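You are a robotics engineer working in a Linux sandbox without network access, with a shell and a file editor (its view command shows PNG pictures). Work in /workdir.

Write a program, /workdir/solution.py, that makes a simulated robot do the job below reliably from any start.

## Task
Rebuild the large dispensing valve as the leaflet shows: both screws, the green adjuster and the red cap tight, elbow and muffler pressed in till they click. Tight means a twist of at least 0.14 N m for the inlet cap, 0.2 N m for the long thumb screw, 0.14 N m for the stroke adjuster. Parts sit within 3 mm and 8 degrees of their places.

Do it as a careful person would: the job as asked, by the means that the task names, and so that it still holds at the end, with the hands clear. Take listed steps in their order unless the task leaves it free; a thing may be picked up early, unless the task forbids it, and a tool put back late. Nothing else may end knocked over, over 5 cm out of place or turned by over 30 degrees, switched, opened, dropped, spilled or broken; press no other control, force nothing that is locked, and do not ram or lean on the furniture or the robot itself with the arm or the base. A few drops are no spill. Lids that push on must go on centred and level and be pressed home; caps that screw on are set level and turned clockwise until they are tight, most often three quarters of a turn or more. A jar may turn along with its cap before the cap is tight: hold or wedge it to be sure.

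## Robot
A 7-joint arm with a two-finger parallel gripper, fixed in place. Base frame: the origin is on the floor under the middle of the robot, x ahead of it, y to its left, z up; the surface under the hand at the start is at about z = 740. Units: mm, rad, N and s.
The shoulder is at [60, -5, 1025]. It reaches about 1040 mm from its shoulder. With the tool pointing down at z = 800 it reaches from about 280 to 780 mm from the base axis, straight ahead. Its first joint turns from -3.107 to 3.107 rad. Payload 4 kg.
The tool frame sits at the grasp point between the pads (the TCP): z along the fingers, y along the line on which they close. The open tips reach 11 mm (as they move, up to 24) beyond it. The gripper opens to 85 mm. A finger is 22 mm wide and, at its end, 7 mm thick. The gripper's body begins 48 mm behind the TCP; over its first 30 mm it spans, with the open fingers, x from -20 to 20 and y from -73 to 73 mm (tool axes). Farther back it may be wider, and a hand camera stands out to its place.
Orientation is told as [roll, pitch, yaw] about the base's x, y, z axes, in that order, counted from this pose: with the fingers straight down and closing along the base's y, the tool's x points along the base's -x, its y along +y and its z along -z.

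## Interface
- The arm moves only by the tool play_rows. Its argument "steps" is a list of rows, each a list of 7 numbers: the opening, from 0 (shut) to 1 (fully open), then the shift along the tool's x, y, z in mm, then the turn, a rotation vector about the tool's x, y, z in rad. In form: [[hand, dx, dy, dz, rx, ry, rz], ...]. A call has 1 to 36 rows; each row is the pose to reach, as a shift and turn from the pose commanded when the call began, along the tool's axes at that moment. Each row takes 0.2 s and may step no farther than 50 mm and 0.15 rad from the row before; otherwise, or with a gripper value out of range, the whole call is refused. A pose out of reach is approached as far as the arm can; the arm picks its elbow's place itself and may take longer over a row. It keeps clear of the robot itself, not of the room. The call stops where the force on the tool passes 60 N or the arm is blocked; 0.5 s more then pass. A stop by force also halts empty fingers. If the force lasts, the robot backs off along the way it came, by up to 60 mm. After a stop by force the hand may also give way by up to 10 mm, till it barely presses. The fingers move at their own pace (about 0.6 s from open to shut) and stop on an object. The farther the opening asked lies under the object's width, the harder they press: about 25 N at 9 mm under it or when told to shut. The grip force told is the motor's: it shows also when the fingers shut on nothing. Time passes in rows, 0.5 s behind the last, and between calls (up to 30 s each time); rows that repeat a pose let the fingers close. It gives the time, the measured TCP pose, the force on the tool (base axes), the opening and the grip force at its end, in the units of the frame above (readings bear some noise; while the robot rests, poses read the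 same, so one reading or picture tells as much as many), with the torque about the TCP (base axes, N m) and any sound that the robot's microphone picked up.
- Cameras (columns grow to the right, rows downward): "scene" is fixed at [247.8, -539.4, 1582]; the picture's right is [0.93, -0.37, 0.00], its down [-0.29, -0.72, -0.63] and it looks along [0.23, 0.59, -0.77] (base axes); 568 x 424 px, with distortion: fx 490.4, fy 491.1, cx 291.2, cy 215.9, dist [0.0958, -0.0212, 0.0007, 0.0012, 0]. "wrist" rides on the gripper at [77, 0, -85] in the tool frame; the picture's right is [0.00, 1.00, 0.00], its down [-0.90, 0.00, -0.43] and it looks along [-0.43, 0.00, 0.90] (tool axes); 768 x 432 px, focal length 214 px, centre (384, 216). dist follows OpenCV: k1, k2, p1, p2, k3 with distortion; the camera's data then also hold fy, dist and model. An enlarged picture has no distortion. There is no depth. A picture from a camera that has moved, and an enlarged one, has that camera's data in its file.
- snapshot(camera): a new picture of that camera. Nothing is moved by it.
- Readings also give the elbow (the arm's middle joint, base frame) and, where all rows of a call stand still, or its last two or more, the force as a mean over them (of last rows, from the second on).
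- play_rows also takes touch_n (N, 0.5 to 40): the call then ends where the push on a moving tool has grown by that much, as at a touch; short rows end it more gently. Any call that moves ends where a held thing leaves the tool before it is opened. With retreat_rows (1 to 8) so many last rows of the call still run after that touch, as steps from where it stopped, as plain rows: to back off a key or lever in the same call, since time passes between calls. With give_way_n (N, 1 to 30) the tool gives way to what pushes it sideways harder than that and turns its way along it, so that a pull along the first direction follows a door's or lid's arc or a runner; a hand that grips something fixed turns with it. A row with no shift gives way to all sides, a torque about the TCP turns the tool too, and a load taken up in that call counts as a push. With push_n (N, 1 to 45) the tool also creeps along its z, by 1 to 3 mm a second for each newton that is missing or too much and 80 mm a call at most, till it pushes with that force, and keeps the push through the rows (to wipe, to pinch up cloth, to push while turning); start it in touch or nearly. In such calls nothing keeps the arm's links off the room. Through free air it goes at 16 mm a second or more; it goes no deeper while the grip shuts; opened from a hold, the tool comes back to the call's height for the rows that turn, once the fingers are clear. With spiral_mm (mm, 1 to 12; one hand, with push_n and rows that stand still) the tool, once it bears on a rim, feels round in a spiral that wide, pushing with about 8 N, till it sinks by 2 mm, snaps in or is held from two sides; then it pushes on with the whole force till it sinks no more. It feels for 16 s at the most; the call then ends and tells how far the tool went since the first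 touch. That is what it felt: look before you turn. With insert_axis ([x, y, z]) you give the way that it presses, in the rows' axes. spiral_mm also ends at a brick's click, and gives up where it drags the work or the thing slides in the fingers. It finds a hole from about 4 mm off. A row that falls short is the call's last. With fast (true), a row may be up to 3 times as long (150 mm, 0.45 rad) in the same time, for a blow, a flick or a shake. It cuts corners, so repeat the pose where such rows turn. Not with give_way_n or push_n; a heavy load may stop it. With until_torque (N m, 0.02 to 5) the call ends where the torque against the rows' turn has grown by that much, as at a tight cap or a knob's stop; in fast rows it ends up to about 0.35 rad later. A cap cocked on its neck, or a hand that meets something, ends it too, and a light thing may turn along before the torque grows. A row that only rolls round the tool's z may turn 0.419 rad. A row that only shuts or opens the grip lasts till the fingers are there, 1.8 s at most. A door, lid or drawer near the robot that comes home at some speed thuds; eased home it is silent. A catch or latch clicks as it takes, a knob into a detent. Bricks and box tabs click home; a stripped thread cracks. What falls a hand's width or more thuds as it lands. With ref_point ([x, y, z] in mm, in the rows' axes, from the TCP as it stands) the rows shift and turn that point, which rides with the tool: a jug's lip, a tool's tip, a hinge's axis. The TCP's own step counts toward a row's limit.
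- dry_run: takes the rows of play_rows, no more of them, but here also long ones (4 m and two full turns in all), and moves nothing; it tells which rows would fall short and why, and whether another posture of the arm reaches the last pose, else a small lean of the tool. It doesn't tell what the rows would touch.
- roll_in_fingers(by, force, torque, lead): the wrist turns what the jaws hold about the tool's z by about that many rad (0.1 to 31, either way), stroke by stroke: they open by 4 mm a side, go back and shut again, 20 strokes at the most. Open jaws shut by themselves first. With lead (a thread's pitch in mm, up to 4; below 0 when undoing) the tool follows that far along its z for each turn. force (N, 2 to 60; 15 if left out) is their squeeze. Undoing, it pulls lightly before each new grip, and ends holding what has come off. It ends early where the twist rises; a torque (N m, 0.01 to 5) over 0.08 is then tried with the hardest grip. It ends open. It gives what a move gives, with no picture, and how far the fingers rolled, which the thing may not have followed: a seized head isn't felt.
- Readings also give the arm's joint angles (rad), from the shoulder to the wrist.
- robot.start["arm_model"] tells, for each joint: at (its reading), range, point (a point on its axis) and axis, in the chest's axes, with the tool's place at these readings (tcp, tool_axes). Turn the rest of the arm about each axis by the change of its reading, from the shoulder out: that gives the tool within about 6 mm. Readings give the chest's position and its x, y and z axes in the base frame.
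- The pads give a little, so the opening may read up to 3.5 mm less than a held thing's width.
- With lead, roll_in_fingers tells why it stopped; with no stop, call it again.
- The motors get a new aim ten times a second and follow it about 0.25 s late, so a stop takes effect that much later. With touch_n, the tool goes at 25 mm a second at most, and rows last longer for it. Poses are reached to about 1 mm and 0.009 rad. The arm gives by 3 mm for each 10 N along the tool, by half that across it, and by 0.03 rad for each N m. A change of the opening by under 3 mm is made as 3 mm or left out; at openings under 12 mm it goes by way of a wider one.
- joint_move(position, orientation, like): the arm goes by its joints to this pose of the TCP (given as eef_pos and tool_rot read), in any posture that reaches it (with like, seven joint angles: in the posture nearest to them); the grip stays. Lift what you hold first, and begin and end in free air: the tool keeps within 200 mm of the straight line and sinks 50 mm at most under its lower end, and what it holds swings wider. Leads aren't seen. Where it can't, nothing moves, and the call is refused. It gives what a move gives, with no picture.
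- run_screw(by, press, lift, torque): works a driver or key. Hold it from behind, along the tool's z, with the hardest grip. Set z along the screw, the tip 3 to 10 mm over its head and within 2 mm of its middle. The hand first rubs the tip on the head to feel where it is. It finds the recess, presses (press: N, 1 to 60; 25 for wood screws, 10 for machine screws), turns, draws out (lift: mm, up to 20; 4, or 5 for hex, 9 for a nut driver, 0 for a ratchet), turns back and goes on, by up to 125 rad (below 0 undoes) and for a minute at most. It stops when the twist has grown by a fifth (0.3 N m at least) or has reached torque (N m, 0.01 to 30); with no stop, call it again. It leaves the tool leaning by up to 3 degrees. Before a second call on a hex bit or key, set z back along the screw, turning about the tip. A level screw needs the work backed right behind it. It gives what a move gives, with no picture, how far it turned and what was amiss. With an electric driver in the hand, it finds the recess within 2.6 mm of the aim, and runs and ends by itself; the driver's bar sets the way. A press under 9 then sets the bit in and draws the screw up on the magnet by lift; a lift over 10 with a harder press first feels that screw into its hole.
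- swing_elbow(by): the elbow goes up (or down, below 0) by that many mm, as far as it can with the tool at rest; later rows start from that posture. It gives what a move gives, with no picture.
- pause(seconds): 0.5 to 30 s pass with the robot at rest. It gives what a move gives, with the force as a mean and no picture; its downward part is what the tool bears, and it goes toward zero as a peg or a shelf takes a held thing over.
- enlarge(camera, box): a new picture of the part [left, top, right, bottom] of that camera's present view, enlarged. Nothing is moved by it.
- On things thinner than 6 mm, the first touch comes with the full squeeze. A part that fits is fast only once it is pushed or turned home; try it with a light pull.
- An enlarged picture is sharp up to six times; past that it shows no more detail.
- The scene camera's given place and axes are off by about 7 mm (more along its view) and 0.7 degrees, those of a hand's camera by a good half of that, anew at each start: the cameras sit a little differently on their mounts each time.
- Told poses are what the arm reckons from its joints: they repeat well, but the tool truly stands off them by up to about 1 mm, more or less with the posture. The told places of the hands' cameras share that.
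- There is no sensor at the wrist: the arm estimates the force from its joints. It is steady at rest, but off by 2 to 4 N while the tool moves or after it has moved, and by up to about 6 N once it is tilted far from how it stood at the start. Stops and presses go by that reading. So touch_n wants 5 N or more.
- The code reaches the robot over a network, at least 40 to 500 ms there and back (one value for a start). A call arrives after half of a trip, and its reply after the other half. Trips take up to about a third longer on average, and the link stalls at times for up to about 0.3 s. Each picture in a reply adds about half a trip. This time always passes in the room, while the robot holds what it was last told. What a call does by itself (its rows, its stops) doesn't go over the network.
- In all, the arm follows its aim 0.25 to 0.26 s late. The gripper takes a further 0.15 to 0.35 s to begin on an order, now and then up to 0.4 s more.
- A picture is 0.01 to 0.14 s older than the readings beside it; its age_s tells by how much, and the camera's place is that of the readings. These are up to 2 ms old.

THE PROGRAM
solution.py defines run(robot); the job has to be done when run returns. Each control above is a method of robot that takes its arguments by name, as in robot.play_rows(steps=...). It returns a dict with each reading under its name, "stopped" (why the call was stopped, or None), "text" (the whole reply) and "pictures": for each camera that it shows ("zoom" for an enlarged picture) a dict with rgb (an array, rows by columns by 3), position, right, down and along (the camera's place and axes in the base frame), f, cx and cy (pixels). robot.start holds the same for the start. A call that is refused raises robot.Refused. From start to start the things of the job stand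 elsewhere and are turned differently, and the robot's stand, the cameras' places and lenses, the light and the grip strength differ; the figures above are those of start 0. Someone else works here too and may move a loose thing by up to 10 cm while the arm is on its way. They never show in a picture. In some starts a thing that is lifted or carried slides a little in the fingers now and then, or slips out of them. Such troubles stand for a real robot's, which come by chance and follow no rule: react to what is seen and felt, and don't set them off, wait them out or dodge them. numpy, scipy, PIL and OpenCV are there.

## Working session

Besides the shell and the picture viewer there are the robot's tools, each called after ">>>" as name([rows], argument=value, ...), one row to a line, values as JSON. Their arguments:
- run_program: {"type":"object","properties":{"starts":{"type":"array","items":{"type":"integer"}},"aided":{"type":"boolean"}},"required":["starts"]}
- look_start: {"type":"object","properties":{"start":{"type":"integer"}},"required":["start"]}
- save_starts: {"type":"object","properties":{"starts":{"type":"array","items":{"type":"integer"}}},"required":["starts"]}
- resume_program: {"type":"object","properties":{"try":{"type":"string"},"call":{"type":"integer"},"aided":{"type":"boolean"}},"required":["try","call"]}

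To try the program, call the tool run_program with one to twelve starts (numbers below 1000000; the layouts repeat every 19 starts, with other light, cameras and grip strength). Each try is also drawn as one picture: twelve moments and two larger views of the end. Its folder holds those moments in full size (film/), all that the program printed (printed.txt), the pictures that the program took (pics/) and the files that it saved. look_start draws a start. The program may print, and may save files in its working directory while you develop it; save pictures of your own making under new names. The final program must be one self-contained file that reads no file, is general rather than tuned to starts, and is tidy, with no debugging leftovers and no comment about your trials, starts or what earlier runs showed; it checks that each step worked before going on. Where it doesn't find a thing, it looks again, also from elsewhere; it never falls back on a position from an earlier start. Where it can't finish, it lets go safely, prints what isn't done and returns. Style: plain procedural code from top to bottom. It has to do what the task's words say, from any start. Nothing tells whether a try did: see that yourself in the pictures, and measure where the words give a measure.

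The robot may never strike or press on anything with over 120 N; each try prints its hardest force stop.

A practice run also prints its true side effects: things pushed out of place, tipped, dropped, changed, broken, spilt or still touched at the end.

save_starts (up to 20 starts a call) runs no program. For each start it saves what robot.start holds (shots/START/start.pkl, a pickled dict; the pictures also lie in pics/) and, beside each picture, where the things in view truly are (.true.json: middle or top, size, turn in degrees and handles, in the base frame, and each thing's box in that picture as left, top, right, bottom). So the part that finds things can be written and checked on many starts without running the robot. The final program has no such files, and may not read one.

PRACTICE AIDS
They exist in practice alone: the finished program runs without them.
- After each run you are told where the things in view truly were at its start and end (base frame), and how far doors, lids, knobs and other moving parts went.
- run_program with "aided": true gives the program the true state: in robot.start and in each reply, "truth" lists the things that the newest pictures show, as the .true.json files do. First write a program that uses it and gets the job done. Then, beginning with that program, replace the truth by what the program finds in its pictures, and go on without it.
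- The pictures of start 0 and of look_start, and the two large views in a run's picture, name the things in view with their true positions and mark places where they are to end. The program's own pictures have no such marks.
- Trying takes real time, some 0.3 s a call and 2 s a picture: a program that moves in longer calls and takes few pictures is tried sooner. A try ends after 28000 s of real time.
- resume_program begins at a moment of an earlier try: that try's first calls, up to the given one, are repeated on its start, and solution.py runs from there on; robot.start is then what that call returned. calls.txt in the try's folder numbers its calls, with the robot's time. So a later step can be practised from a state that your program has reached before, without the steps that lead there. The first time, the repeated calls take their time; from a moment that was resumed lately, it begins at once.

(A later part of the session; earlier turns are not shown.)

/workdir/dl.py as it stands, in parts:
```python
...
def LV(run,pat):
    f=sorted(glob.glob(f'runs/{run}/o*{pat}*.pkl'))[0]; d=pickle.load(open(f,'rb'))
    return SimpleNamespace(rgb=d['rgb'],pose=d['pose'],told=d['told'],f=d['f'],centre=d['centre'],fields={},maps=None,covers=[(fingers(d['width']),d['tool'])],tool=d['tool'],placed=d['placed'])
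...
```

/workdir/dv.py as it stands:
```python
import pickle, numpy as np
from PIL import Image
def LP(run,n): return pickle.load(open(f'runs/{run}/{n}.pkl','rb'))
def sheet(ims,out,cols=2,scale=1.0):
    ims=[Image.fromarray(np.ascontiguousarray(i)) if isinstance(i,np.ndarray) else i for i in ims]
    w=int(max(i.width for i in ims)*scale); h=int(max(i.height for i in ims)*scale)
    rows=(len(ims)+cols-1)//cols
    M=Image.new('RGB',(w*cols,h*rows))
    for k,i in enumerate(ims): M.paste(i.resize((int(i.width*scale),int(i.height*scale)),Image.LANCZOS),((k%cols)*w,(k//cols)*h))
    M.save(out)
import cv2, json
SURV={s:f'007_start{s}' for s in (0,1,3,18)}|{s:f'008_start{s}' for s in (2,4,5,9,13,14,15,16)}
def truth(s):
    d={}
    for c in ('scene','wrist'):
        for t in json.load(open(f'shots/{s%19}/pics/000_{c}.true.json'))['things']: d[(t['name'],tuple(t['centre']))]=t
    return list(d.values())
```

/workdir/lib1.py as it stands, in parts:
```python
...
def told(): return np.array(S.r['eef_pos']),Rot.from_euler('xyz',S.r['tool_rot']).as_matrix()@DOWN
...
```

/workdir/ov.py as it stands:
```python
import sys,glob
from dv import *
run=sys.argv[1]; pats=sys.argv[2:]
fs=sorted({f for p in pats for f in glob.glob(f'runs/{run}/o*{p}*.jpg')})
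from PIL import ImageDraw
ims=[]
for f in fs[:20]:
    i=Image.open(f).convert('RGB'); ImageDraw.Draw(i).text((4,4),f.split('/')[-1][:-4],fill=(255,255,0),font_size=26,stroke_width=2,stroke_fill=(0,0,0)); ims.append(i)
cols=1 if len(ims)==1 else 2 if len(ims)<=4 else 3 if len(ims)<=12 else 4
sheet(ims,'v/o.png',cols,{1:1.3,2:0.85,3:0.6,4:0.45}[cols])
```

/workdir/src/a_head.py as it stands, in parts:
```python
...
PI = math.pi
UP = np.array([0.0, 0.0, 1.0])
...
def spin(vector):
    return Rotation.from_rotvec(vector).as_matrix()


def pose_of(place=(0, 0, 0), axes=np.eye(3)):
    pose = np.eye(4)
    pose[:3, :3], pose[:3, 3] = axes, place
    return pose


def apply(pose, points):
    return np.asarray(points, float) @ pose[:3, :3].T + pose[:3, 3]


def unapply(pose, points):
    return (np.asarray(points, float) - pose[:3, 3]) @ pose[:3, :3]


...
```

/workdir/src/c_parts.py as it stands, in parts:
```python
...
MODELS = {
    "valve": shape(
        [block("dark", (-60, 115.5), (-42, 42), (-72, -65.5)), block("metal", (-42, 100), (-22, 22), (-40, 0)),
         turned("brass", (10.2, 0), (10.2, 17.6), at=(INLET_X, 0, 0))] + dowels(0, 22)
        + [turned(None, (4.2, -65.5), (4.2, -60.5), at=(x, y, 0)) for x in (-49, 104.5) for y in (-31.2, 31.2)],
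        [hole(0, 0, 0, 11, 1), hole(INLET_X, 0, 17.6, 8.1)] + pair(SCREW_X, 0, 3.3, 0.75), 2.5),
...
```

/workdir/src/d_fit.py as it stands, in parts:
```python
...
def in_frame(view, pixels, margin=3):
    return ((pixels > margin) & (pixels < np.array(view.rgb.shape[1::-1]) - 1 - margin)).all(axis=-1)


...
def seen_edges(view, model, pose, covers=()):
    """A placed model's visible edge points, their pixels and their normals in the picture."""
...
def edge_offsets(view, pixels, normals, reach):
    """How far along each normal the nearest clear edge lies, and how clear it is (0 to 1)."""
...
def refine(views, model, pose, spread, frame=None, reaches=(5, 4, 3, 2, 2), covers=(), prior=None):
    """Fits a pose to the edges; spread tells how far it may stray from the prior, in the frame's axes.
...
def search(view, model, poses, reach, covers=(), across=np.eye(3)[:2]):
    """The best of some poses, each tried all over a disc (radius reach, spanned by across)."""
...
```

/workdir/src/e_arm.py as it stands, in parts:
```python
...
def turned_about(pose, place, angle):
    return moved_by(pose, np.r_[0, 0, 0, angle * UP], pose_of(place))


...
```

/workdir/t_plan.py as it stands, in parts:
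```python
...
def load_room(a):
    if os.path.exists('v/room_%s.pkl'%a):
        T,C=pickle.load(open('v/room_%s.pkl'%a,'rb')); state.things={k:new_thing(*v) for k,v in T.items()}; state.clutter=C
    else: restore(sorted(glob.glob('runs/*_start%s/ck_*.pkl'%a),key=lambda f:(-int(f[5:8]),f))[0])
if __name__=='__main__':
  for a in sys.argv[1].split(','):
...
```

View /workdir/v/o.png

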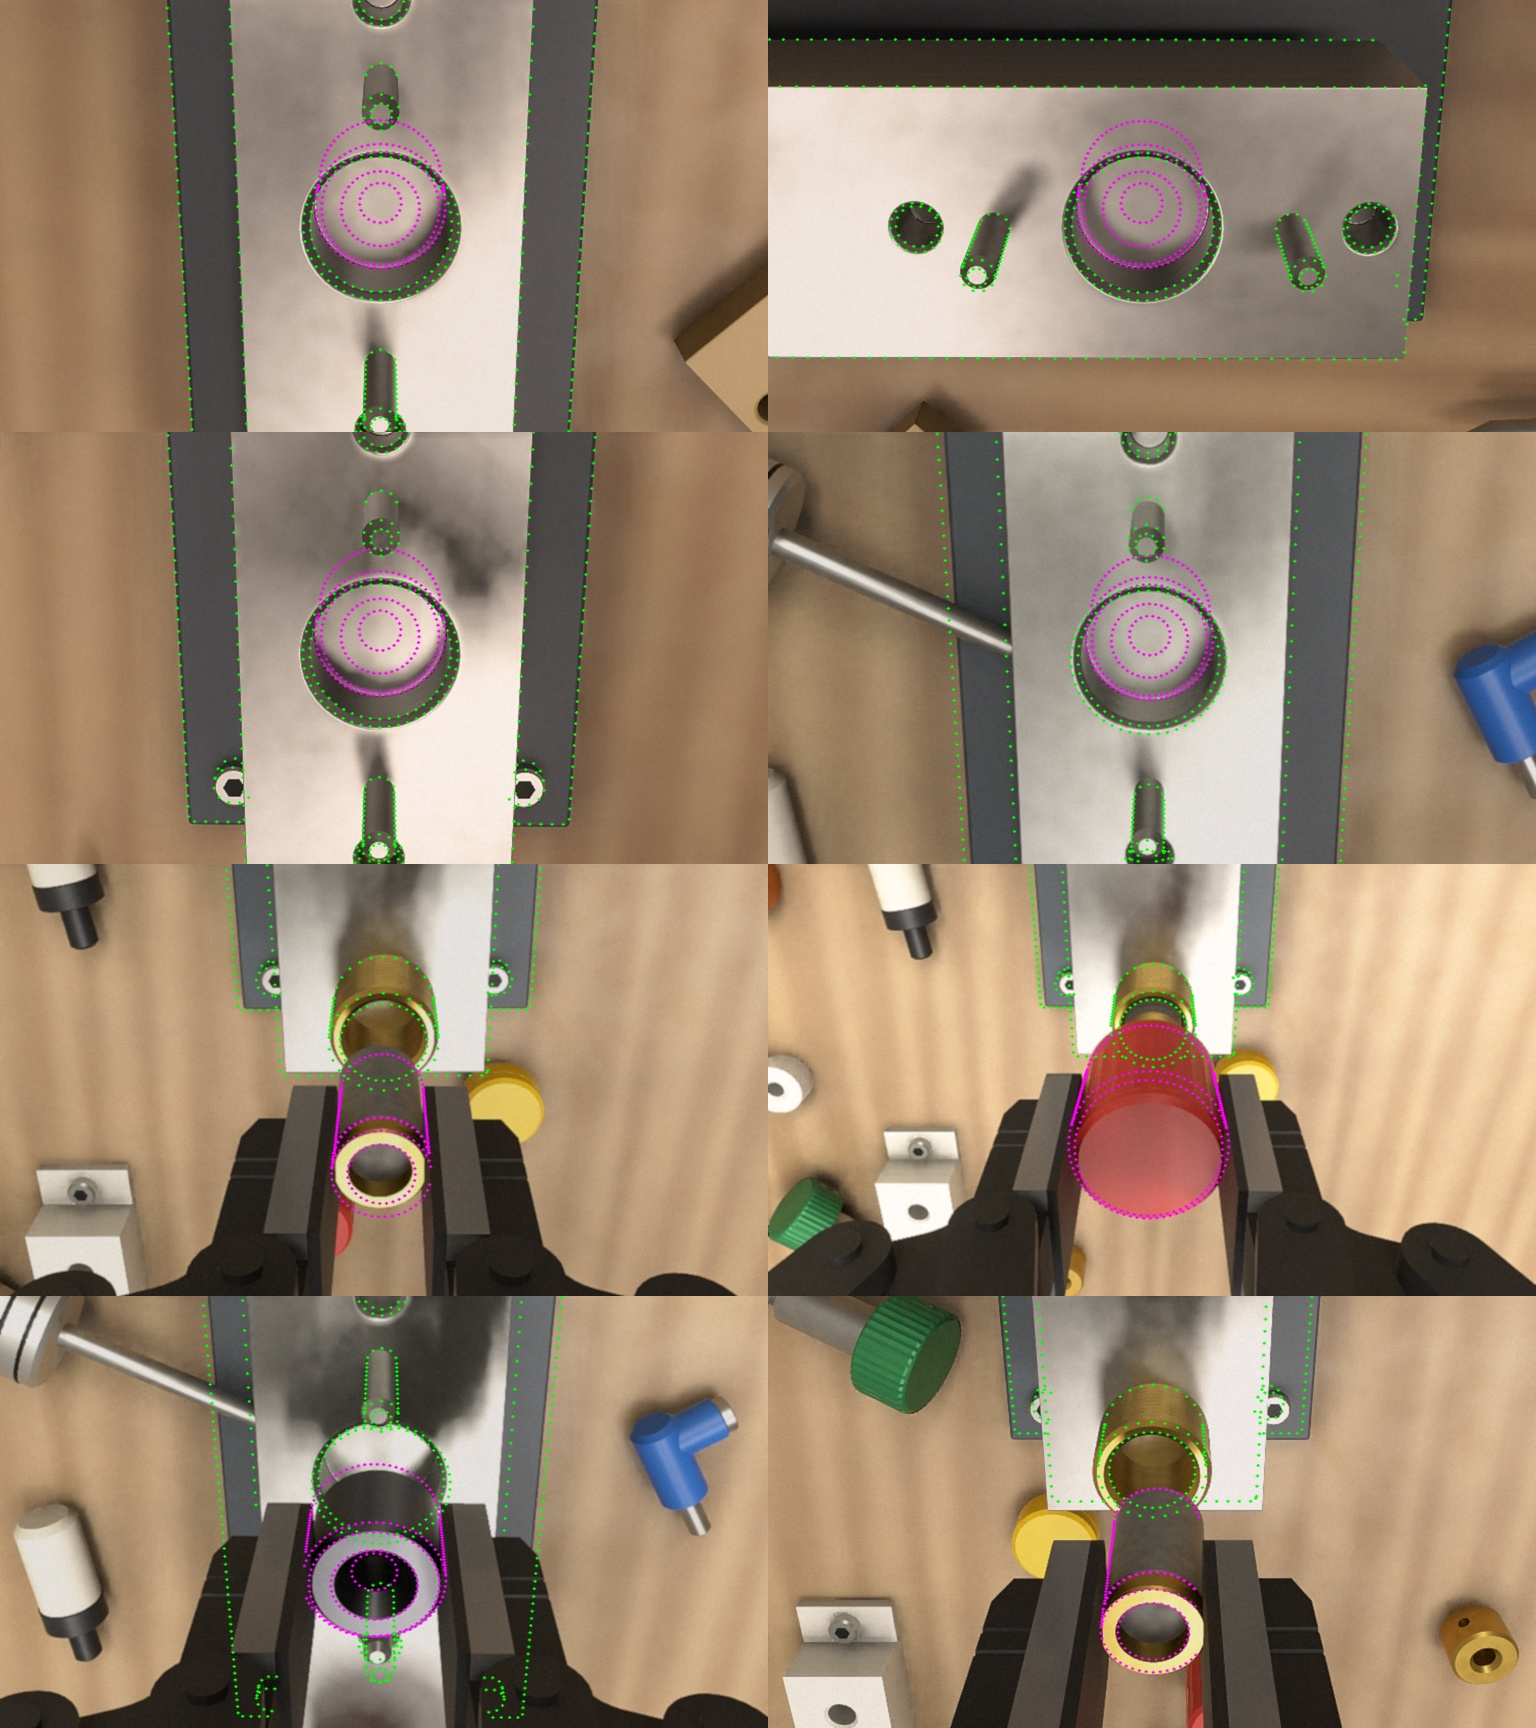

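```bash
cd /workdir; for s in 29 30 32 33 34 35; do echo == $s; grep "cal \|mount" runs/021_start$s/log.txt | cut -c1-170; done; python3 ov.py 021_start33 cal
```

```text
== 29
[  54] cal 0.55 <[514.21, 31.05, 812.07] [0.0067, 0.0156, 1.5717]>
[  56] cal 0.68 <[514.41, 32.41, 810.27] [0.0122, 0.0056, 1.5664]>
[  61] cal 0.55 <[514.75, 25.45, 810.44] [0.0025, 0.0091, 1.566]>
[  63] cal 0.56 <[514.27, 26.54, 811.45] [0.0027, 0.0186, 1.5697]>
[  67] cal 0.62 <[521.34, 25.72, 811.78] [-0.014, -0.0054, 1.5707]>
[  69] cal 0.71 <[521.15, 27.78, 810.76] [-0.0189, 0.0006, 1.5657]>
[  69] mount <[-1.18, -0.44, -2.61] [0.0076, -0.0094, -0.0081]> valve <[517.71, 29.53, 812.0] [0.0, 0.0, 1.5719]> 6
== 30
[  65] cal 0.60 <[516.99, 27.63, 814.46] [-0.0019, 0.0008, 1.5769]>
[  67] cal 0.54 <[516.98, 27.92, 814.55] [-0.0004, -0.0006, 1.5752]>
[  72] cal 0.39 <[517.51, 28.27, 813.41] [0.0021, 0.0042, 1.5749]>
[  75] cal 0.43 <[518.16, 28.05, 812.53] [-0.0076, 0.0044, 1.5803]>
[  80] cal 0.56 <[517.8, 30.38, 814.3] [0.0053, 0.0028, 1.5749]>
[  82] cal 0.60 <[517.73, 29.84, 814.98] [0.0055, -0.0011, 1.5753]>
[  82] mount <[-0.49, 0.32, 2.37] [0.0012, 0.0003, -0.0002]> valve <[517.27, 28.76, 812.0] [0.0, 0.0, 1.5759]> 6
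== 32
[  53] cal 0.38 <[623.36, 75.86, 812.1] [-0.0101, -0.012, 1.5672]>
[  55] cal 0.40 <[623.36, 79.88, 811.77] [-0.0158, -0.0079, 1.5689]>
[  59] cal 0.45 <[618.2, 85.35, 810.42] [0.0013, -0.0007, 1.5704]>
[  61] cal 0.40 <[617.5, 88.97, 811.95] [-0.0086, -0.0122, 1.5706]>
[  66] cal 0.35 <[612.87, 79.53, 812.57] [-0.0013, -0.0012, 1.5692]>
[  68] cal 0.43 <[611.34, 83.94, 812.73] [0.0138, 0.013, 1.5703]>
[  68] mount <[2.59, -0.15, 2.28] [-0.0023, 0.0143, -0.0082]> valve <[617.77, 81.0, 812.01] [-0.0, -0.0, 1.5816]> 6
== 33
[  49] cal 0.44 <[569.81, -19.54, 808.1] [-0.0078, 0.0018, 1.5702]>
[  51] cal 0.40 <[569.32, -23.49, 808.45] [0.0052, 0.002, 1.5664]>
[  55] cal 0.44 <[569.53, -17.36, 811.34] [0.009, 0.0036, 1.5688]>
[  57] cal 0.35 <[569.97, -16.65, 812.08] [-0.0009, -0.0004, 1.5683]>
[  61] cal 0.35 <[567.34, -17.09, 810.17] [0.0025, 0.0042, 1.5708]>
[  63] cal 0.40 <[567.28, -18.36, 810.01] [0.0047, 0.0001, 1.5697]>
[  63] mount <[1.43, 2.3, -1.54] [0.001, 0.0004, 0.0022]> valve <[567.91, -19.62, 812.0] [0.0, 0.0, 1.5668]> 6
== 34
[  57] cal 0.44 <[623.19, 74.66, 813.55] [-0.0054, -0.0067, 1.5655]>
[  59] cal 0.50 <[623.41, 76.46, 814.07] [-0.0095, -0.005, 1.5665]>
[  64] cal 0.42 <[619.01, 82.52, 813.64] [0.0003, -0.0023, 1.567]>
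[  66] cal 0.46 <[619.59, 82.88, 812.78] [-0.0057, 0.0011, 1.5679]>
[  70] cal 0.55 <[613.33, 79.87, 814.33] [-0.0009, 0.0101, 1.5672]>
[  73] cal 0.55 <[613.29, 78.69, 814.0] [0.0014, 0.0136, 1.5684]>
[  73] mount <[3.39, 0.73, 2.42] [0.0009, 0.0075, -0.0024]> valve <[618.33, 77.47, 812.0] [-0.0, -0.0, 1.5702]> 6
== 35
[  51] cal 0.70 <[622.33, 32.29, 810.44] [-0.0059, -0.0065, 1.5675]>
[  53] cal 0.70 <[622.38, 31.35, 809.67] [-0.0067, -0.0073, 1.5707]>
[  57] cal 0.62 <[617.01, 33.8, 810.11] [0.0056, -0.0005, 1.5709]>
[  59] cal 0.50 <[615.85, 33.83, 810.45] [0.0017, 0.0, 1.5716]>
[  63] cal 0.55 <[614.54, 28.7, 811.46] [0.0066, -0.0005, 1.5675]>
[  65] cal 0.73 <[614.8, 28.5, 810.04] [-0.0027, 0.0122, 1.5708]>
[  65] mount <[2.3, -0.78, -2.46] [0.0015, 0.0067, -0.0021]> valve <[618.65, 29.87, 812.0] [0.0, 0.0, 1.5742]> 6
```

View /workdir/v/o.png

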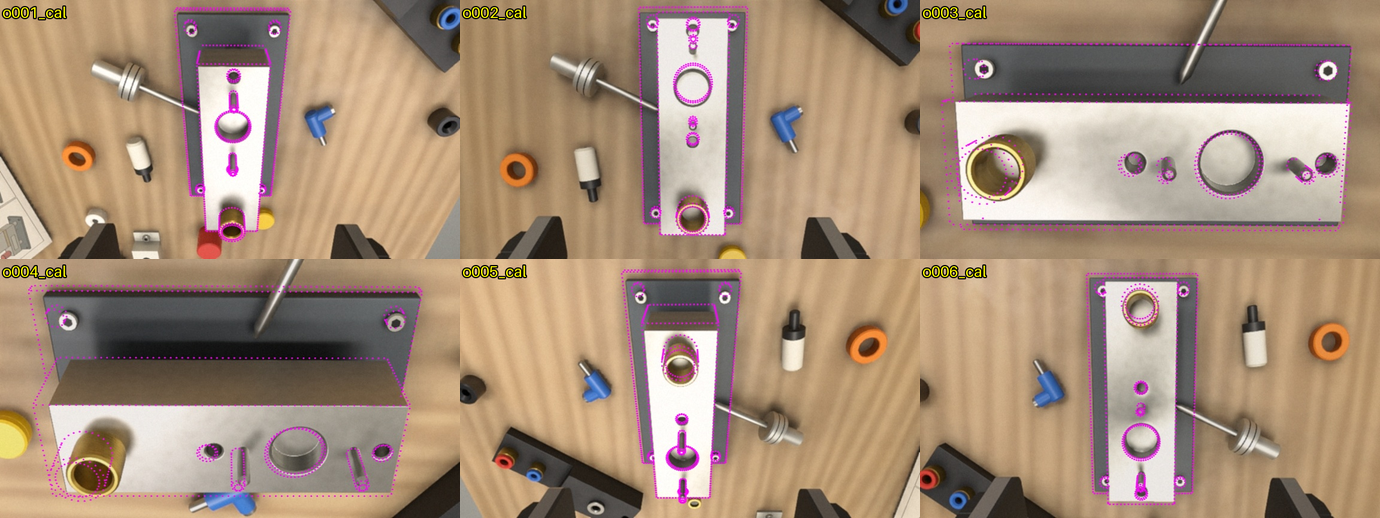

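```bash
cd /workdir; python3 - <<'E'
import pickle,glob,json,numpy as np
for s in [0]+list(range(19,38)):
    try: d=pickle.load(open(f'shots/{s}/start.pkl','rb'))
    except Exception as e: print(s,'none'); continue
    p=d['pictures']['wrist']
    from scipy.spatial.transform import Rotation
    R=Rotation.from_euler('xyz',d['tool_rot']).as_matrix()@np.diag([-1,1,-1.])
    print(s,{k:v for k,v in p.items() if k not in('rgb','position','right','down','along')},p['rgb'].shape,(R.T@(np.array(p['position'])-d['eef_pos'])).round(1),(R.T@np.array(p['along'])).round(3))
E
ls runs/021_start33/pics | head -8; cat runs/021_start33/pics/$(ls runs/021_start33/pics | grep json | sed -n 30p)
```

```text
0 {'f': 214.2, 'cx': 384.0, 'cy': 216.0, 'age_s': 0.117} (432, 768, 3) [ 76.6   0.3 -85.3] [-0.429  0.001  0.903]
19 {'f': 214.2, 'cx': 384.0, 'cy': 216.0, 'age_s': 0.021} (432, 768, 3) [ 76.7  -0.1 -85.4] [-0.431 -0.002  0.902]
20 {'f': 214.2, 'cx': 384.0, 'cy': 216.0, 'age_s': 0.078} (432, 768, 3) [ 76.8   0.3 -85.5] [-0.43   0.     0.903]
21 {'f': 214.2, 'cx': 384.0, 'cy': 216.0, 'age_s': 0.089} (432, 768, 3) [ 76.5   0.5 -85.8] [-0.431 -0.001  0.902]
22 {'f': 214.2, 'cx': 384.0, 'cy': 216.0, 'age_s': 0.043} (432, 768, 3) [ 76.3  -0.1 -85.6] [-0.429 -0.001  0.903]
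23 {'f': 214.2, 'cx': 384.0, 'cy': 216.0, 'age_s': 0.081} (432, 768, 3) [ 76.9   0.3 -85.4] [-0.431  0.001  0.902]
24 {'f': 214.2, 'cx': 384.0, 'cy': 216.0, 'age_s': 0.023} (432, 768, 3) [ 77.1   0.2 -85.3] [-0.431 -0.     0.902]
25 {'f': 214.2, 'cx': 384.0, 'cy': 216.0, 'age_s': 0.035} (432, 768, 3) [ 76.7  -0.6 -85.5] [-0.431 -0.001  0.902]
26 {'f': 214.2, 'cx': 384.0, 'cy': 216.0, 'age_s': 0.043} (432, 768, 3) [ 76.7  -0.4 -85.4] [-0.429  0.     0.903]
27 {'f': 214.2, 'cx': 384.0, 'cy': 216.0, 'age_s': 0.091} (432, 768, 3) [ 76.8   0.5 -85.8] [-0.431  0.001  0.902]
28 {'f': 214.2, 'cx': 384.0, 'cy': 216.0, 'age_s': 0.098} (432, 768, 3) [ 77.1   0.1 -85.8] [-0.43   0.     0.903]
29 {'f': 214.2, 'cx': 384.0, 'cy': 216.0, 'age_s': 0.048} (432, 768, 3) [ 76.7  -0.1 -85.4] [-0.431 -0.001  0.902]
30 {'f': 214.2, 'cx': 384.0, 'cy': 216.0, 'age_s': 0.123} (432, 768, 3) [ 76.9  -0.3 -85.5] [-0.43   0.001  0.903]
31 {'f': 214.2, 'cx': 384.0, 'cy': 216.0, 'age_s': 0.108} (432, 768, 3) [ 76.5   0.  -85.8] [-0.429  0.     0.903]
32 {'f': 214.2, 'cx': 384.0, 'cy': 216.0, 'age_s': 0.038} (432, 768, 3) [ 77.2   0.4 -85.9] [-0.431  0.     0.902]
33 {'f': 214.2, 'cx': 384.0, 'cy': 216.0, 'age_s': 0.048} (432, 768, 3) [ 77.   -0.3 -85.6] [-0.431 -0.002  0.902]
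34 {'f': 214.2, 'cx': 384.0, 'cy': 216.0, 'age_s': 0.04} (432, 768, 3) [ 76.6  -0.2 -85.6] [-0.429  0.001  0.903]
35 {'f': 214.2, 'cx': 384.0, 'cy': 216.0, 'age_s': 0.033} (432, 768, 3) [ 76.8   0.2 -85.1] [-0.432 -0.001  0.902]
36 {'f': 214.2, 'cx': 384.0, 'cy': 216.0, 'age_s': 0.05} (432, 768, 3) [ 77.4  -0.5 -85.5] [-0.431  0.     0.902]
37 {'f': 214.2, 'cx': 384.0, 'cy': 216.0, 'age_s': 0.031} (432, 768, 3) [ 76.6   0.1 -85.7] [-0.43  -0.     0.903]
000_scene.json
000_scene.png
000_wrist.json
000_wrist.png
004_zoom.json
004_zoom.png
005_zoom.json
005_zoom.png
{"position": [704.9, 10.3, 1003.8], "right": [0.0037, -1.0, 0.0068], "down": [-0.8061, 0.0011, 0.5918], "along": [-0.5918, -0.0077, -0.8061], "f": 982.0, "cx": 387.4, "cy": 343.9, "age_s": 0.033}
```

```bash
cd /workdir; cat > t_cal.py <<'E'
from dl import *
def cal_views(run):
    out=[]
    for f in sorted(glob.glob(f'runs/{run}/o*_cal.pkl')):
        v=LV(run,f.split('/')[-1][1:-4]); v.pose=v.told; v.f0=v.f; out.append(v)
    return out
def bundle(vs,valve_pose,free):
    model=MODELS['valve']; x=np.zeros(13)
    sig=np.array([4,4,4,.01,.01,.01,20,20,.02,.1,.04,1e-6,1e-6]); 
    if 'z' in free: sig[8]=20
    if 'f' not in free: sig[10]=1e-6
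    if 'k' in free: sig[11]=.05
    if 'a' in free: sig[12]=.02
    def unpack(x): return pose_of(x[:3],spin(x[3:6])), turned_about(pose_of(x[6:9])@valve_pose,valve_pose[:3,3],x[9])
    S=[]
    for v in vs:
        best=None
        for sc in np.arange(0.94,1.061,0.015):
            v.f=v.f0*sc
            p,s=search(v,model,[valve_pose],14,v.covers)
            if best is None or s>best[0]: best=(s,p,sc)
        v.f=v.f0*best[2]
        p,m=refine([v],model,best[1],(8,8,12,.03,.03,.03),covers=v.covers,reaches=(5,4,3,3,2,2))
        pts,px,nr=seen_edges(v,model,p,v.covers); k=in_frame(v,px); pts,px,nr=pts[k],px[k],nr[k]
        off,cl=edge_offsets(v,px,nr,2); w=cl/(1+(2.5*off/2)**2)**2
        S.append((v,unapply(p,pts),px+off[:,None]*nr,nr,w,best[2],m))
    def misfit(x):
        mount,pose=unpack(x); out=[x/sig]
        for v,loc,px,nr,w,_,_ in S:
            l=unapply(v.told@mount,apply(pose,loc)); u=l[:,:2]/l[:,2:]
            u=u*(1+x[10]+x[11]*(u**2).sum(1,keepdims=True))*[1,1+x[12]]
            out.append(((u*v.f0+v.centre-px)*nr).sum(1)*np.sqrt(8*w/w.sum()))
        return np.concatenate(out)
    r=optimize.least_squares(misfit,x,x_scale='jac')
    return r.x,np.sqrt((r.fun[13:]**2).sum()/8/len(S)),[(round(s[5],3),round(s[6],2)) for s in S],unpack(r.x)
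if __name__=='__main__':
  np.set_printoptions(suppress=True,linewidth=200)
  for s in sys.argv[1].split(','):
    run=sorted(glob.glob('runs/*_start%s'%s))[-1][5:]; vs=cal_views(run)
    p0=pose_of(np.r_[np.mean([v.placed[0][:2,3] for v in vs],0),812],spin(PI/2*UP))
    for free in sys.argv[2].split(','):
        x,rms,info,(m,p)=bundle(vs,p0,free)
        print(s,free,'rms %.2f'%rms,x[:3].round(1),x[3:6].round(4),p[:3,3].round(1),x[9].round(4),x[10:].round(3),[i[1] for i in info],flush=True)
E
python3 t_cal.py 33,32,29,30,34,35 ,f,fz,fk,fa
```

```text
33  rms 0.89 [ 1.1  2.1 -9.5] [-0.001  -0.0002 -0.0024] [568.5 -20.1 812. ] -0.0001 [-0. -0. -0.] [0.66, 0.61, 0.55, 0.57, 0.63, 0.67]
33 f rms 0.89 [ 1.1  1.7 -5.7] [-0.0026 -0.0002 -0.0023] [568.5 -20.1 812. ] -0.0003 [-0.015 -0.    -0.   ] [0.66, 0.61, 0.55, 0.57, 0.63, 0.67]
33 fz rms 0.72 [ 1.1  2.5 -5.2] [-0.0016 -0.     -0.0029] [568.6 -20.1 813.3] 0.0002 [-0.021 -0.     0.   ] [0.66, 0.61, 0.55, 0.57, 0.63, 0.67]
33 fk rms 0.85 [ 1.2  1.4 -4.9] [-0.0041 -0.0005 -0.0021] [568.5 -20.1 812. ] -0.0006 [-0.015 -0.029  0.   ] [0.66, 0.61, 0.55, 0.57, 0.63, 0.67]
33 fa rms 0.89 [ 1.1  1.7 -5.7] [-0.0027 -0.0002 -0.0023] [568.5 -20.1 812. ] -0.0003 [-0.015 -0.    -0.   ] [0.66, 0.61, 0.55, 0.57, 0.63, 0.67]
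32  rms 0.96 [ 3.1  0.5 11. ] [ 0.0072  0.0067 -0.0019] [617.5  80.9 812. ] 0.0035 [0. 0. 0.] [0.66, 0.66, 0.62, 0.62, 0.63, 0.71]
32 f rms 0.90 [3.1 1.1 4.7] [ 0.0094  0.0066 -0.0022] [617.4  80.9 812. ] 0.004 [ 0.027  0.    -0.   ] [0.66, 0.66, 0.62, 0.62, 0.63, 0.71]
32 fz rms 0.62 [3.4 1.7 3.5] [0.0097 0.0054 0.001 ] [617.3  81.  813.4] 0.0006 [ 0.027  0.    -0.   ] [0.66, 0.66, 0.62, 0.62, 0.63, 0.71]
32 fk rms 0.90 [3.1 1.1 4.7] [ 0.0095  0.0066 -0.0022] [617.4  80.9 812. ] 0.004 [ 0.027  0.002 -0.   ] [0.66, 0.66, 0.62, 0.62, 0.63, 0.71]
32 fa rms 0.90 [3.1 1.1 4.7] [ 0.0093  0.0066 -0.0022] [617.4  80.9 812. ] 0.0041 [ 0.028  0.    -0.001] [0.66, 0.66, 0.62, 0.62, 0.63, 0.71]
29  rms 0.70 [-1.2 -0.1 -3.3] [ 0.0093 -0.0094 -0.0039] [517.7  29.7 812. ] -0.0033 [-0. -0. -0.] [0.7, 0.67, 0.6, 0.57, 0.63, 0.66]
29 f rms 0.70 [-1.2 -0.1 -3. ] [ 0.0092 -0.0094 -0.0039] [517.7  29.7 812. ] -0.0033 [-0.001 -0.     0.   ] [0.7, 0.67, 0.6, 0.57, 0.63, 0.66]
29 fz rms 0.62 [-1.2  0.3 -3.3] [ 0.0097 -0.0094 -0.004 ] [517.7  29.7 812.7] -0.0032 [-0.002 -0.     0.   ] [0.7, 0.67, 0.6, 0.57, 0.63, 0.66]
29 fk rms 0.68 [-1.1 -0.3 -2.8] [ 0.0084 -0.0096 -0.0038] [517.7  29.7 812. ] -0.0035 [-0.    -0.018  0.   ] [0.7, 0.67, 0.6, 0.57, 0.63, 0.66]
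29 fa rms 0.70 [-1.2 -0.1 -3. ] [ 0.0092 -0.0094 -0.0039] [517.7  29.7 812. ] -0.0033 [-0.001 -0.     0.   ] [0.7, 0.67, 0.6, 0.57, 0.63, 0.66]
30  rms 0.62 [ 0.7 -0.2  5.1] [-0.0004 -0.0053  0.0006] [517.3  29.9 812. ] 0.0031 [0. 0. 0.] [0.73, 0.72, 0.72, 0.63, 0.67, 0.75]
30 f rms 0.54 [0.7 0.4 0.3] [ 0.0019 -0.0052  0.0003] [517.3  29.9 812. ] 0.0035 [ 0.02  0.   -0.  ] [0.73, 0.72, 0.72, 0.63, 0.67, 0.75]
30 fz rms 0.48 [0.7 0.7 0.3] [ 0.0021 -0.0053  0.0006] [517.2  29.9 812.5] 0.0032 [ 0.019  0.    -0.   ] [0.73, 0.72, 0.72, 0.63, 0.67, 0.75]
30 fk rms 0.54 [0.7 0.4 0.3] [ 0.002  -0.0052  0.0003] [517.3  29.9 812. ] 0.0035 [ 0.02  0.   -0.  ] [0.73, 0.72, 0.72, 0.63, 0.67, 0.75]
30 fa rms 0.54 [0.7 0.4 0.3] [ 0.0019 -0.0052  0.0002] [517.3  29.9 812. ] 0.0035 [ 0.021  0.    -0.   ] [0.73, 0.72, 0.72, 0.63, 0.67, 0.75]
34  rms 0.75 [3.4 0.8 4.6] [ 0.0022  0.0062 -0.0033] [618.4  78.6 812. ] -0.0008 [ 0. -0. -0.] [0.74, 0.74, 0.71, 0.64, 0.64, 0.76]
34 f rms 0.70 [3.4 1.3 0.6] [ 0.0043  0.0062 -0.0035] [618.4  78.6 812. ] -0.0006 [ 0.017 -0.    -0.   ] [0.74, 0.74, 0.71, 0.64, 0.64, 0.76]
34 fz rms 0.51 [3.5 1.5 0.1] [ 0.0033  0.0056 -0.0022] [618.4  78.6 813. ] -0.0019 [ 0.015 -0.    -0.   ] [0.74, 0.74, 0.71, 0.64, 0.64, 0.76]
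34 fk rms 0.68 [3.4 1.2 0.8] [ 0.0037  0.0062 -0.0034] [618.4  78.6 812. ] -0.0006 [ 0.018 -0.017 -0.   ] [0.74, 0.74, 0.71, 0.64, 0.64, 0.76]
34 fa rms 0.70 [3.4 1.3 0.6] [ 0.0042  0.0062 -0.0035] [618.4  78.6 812. ] -0.0005 [ 0.017 -0.    -0.001] [0.74, 0.74, 0.71, 0.64, 0.64, 0.76]
35  rms 0.74 [ 2.6 -0.6 -3.4] [ 0.0022  0.0057 -0.0034] [618.7  29.6 812. ] 0.004 [ 0. -0.  0.] [0.71, 0.66, 0.6, 0.64, 0.61, 0.66]
35 f rms 0.73 [ 2.6 -0.6 -4.2] [ 0.0025  0.0058 -0.0034] [618.7  29.6 812. ] 0.0042 [ 0.003 -0.     0.   ] [0.71, 0.66, 0.6, 0.64, 0.61, 0.66]
35 fz rms 0.58 [ 2.6  0.1 -4.1] [ 0.0034  0.0054 -0.0025] [618.7  29.6 813. ] 0.0031 [-0. -0.  0.] [0.71, 0.66, 0.6, 0.64, 0.61, 0.66]
35 fk rms 0.69 [ 2.5 -0.8 -3.8] [ 0.0013  0.0059 -0.0034] [618.7  29.6 812. ] 0.0041 [ 0.004 -0.026  0.   ] [0.71, 0.66, 0.6, 0.64, 0.61, 0.66]
35 fa rms 0.73 [ 2.6 -0.5 -4.1] [ 0.0026  0.0057 -0.0034] [618.7  29.6 812. ] 0.0041 [ 0.003 -0.     0.001] [0.71, 0.66, 0.6, 0.64, 0.61, 0.66]
```

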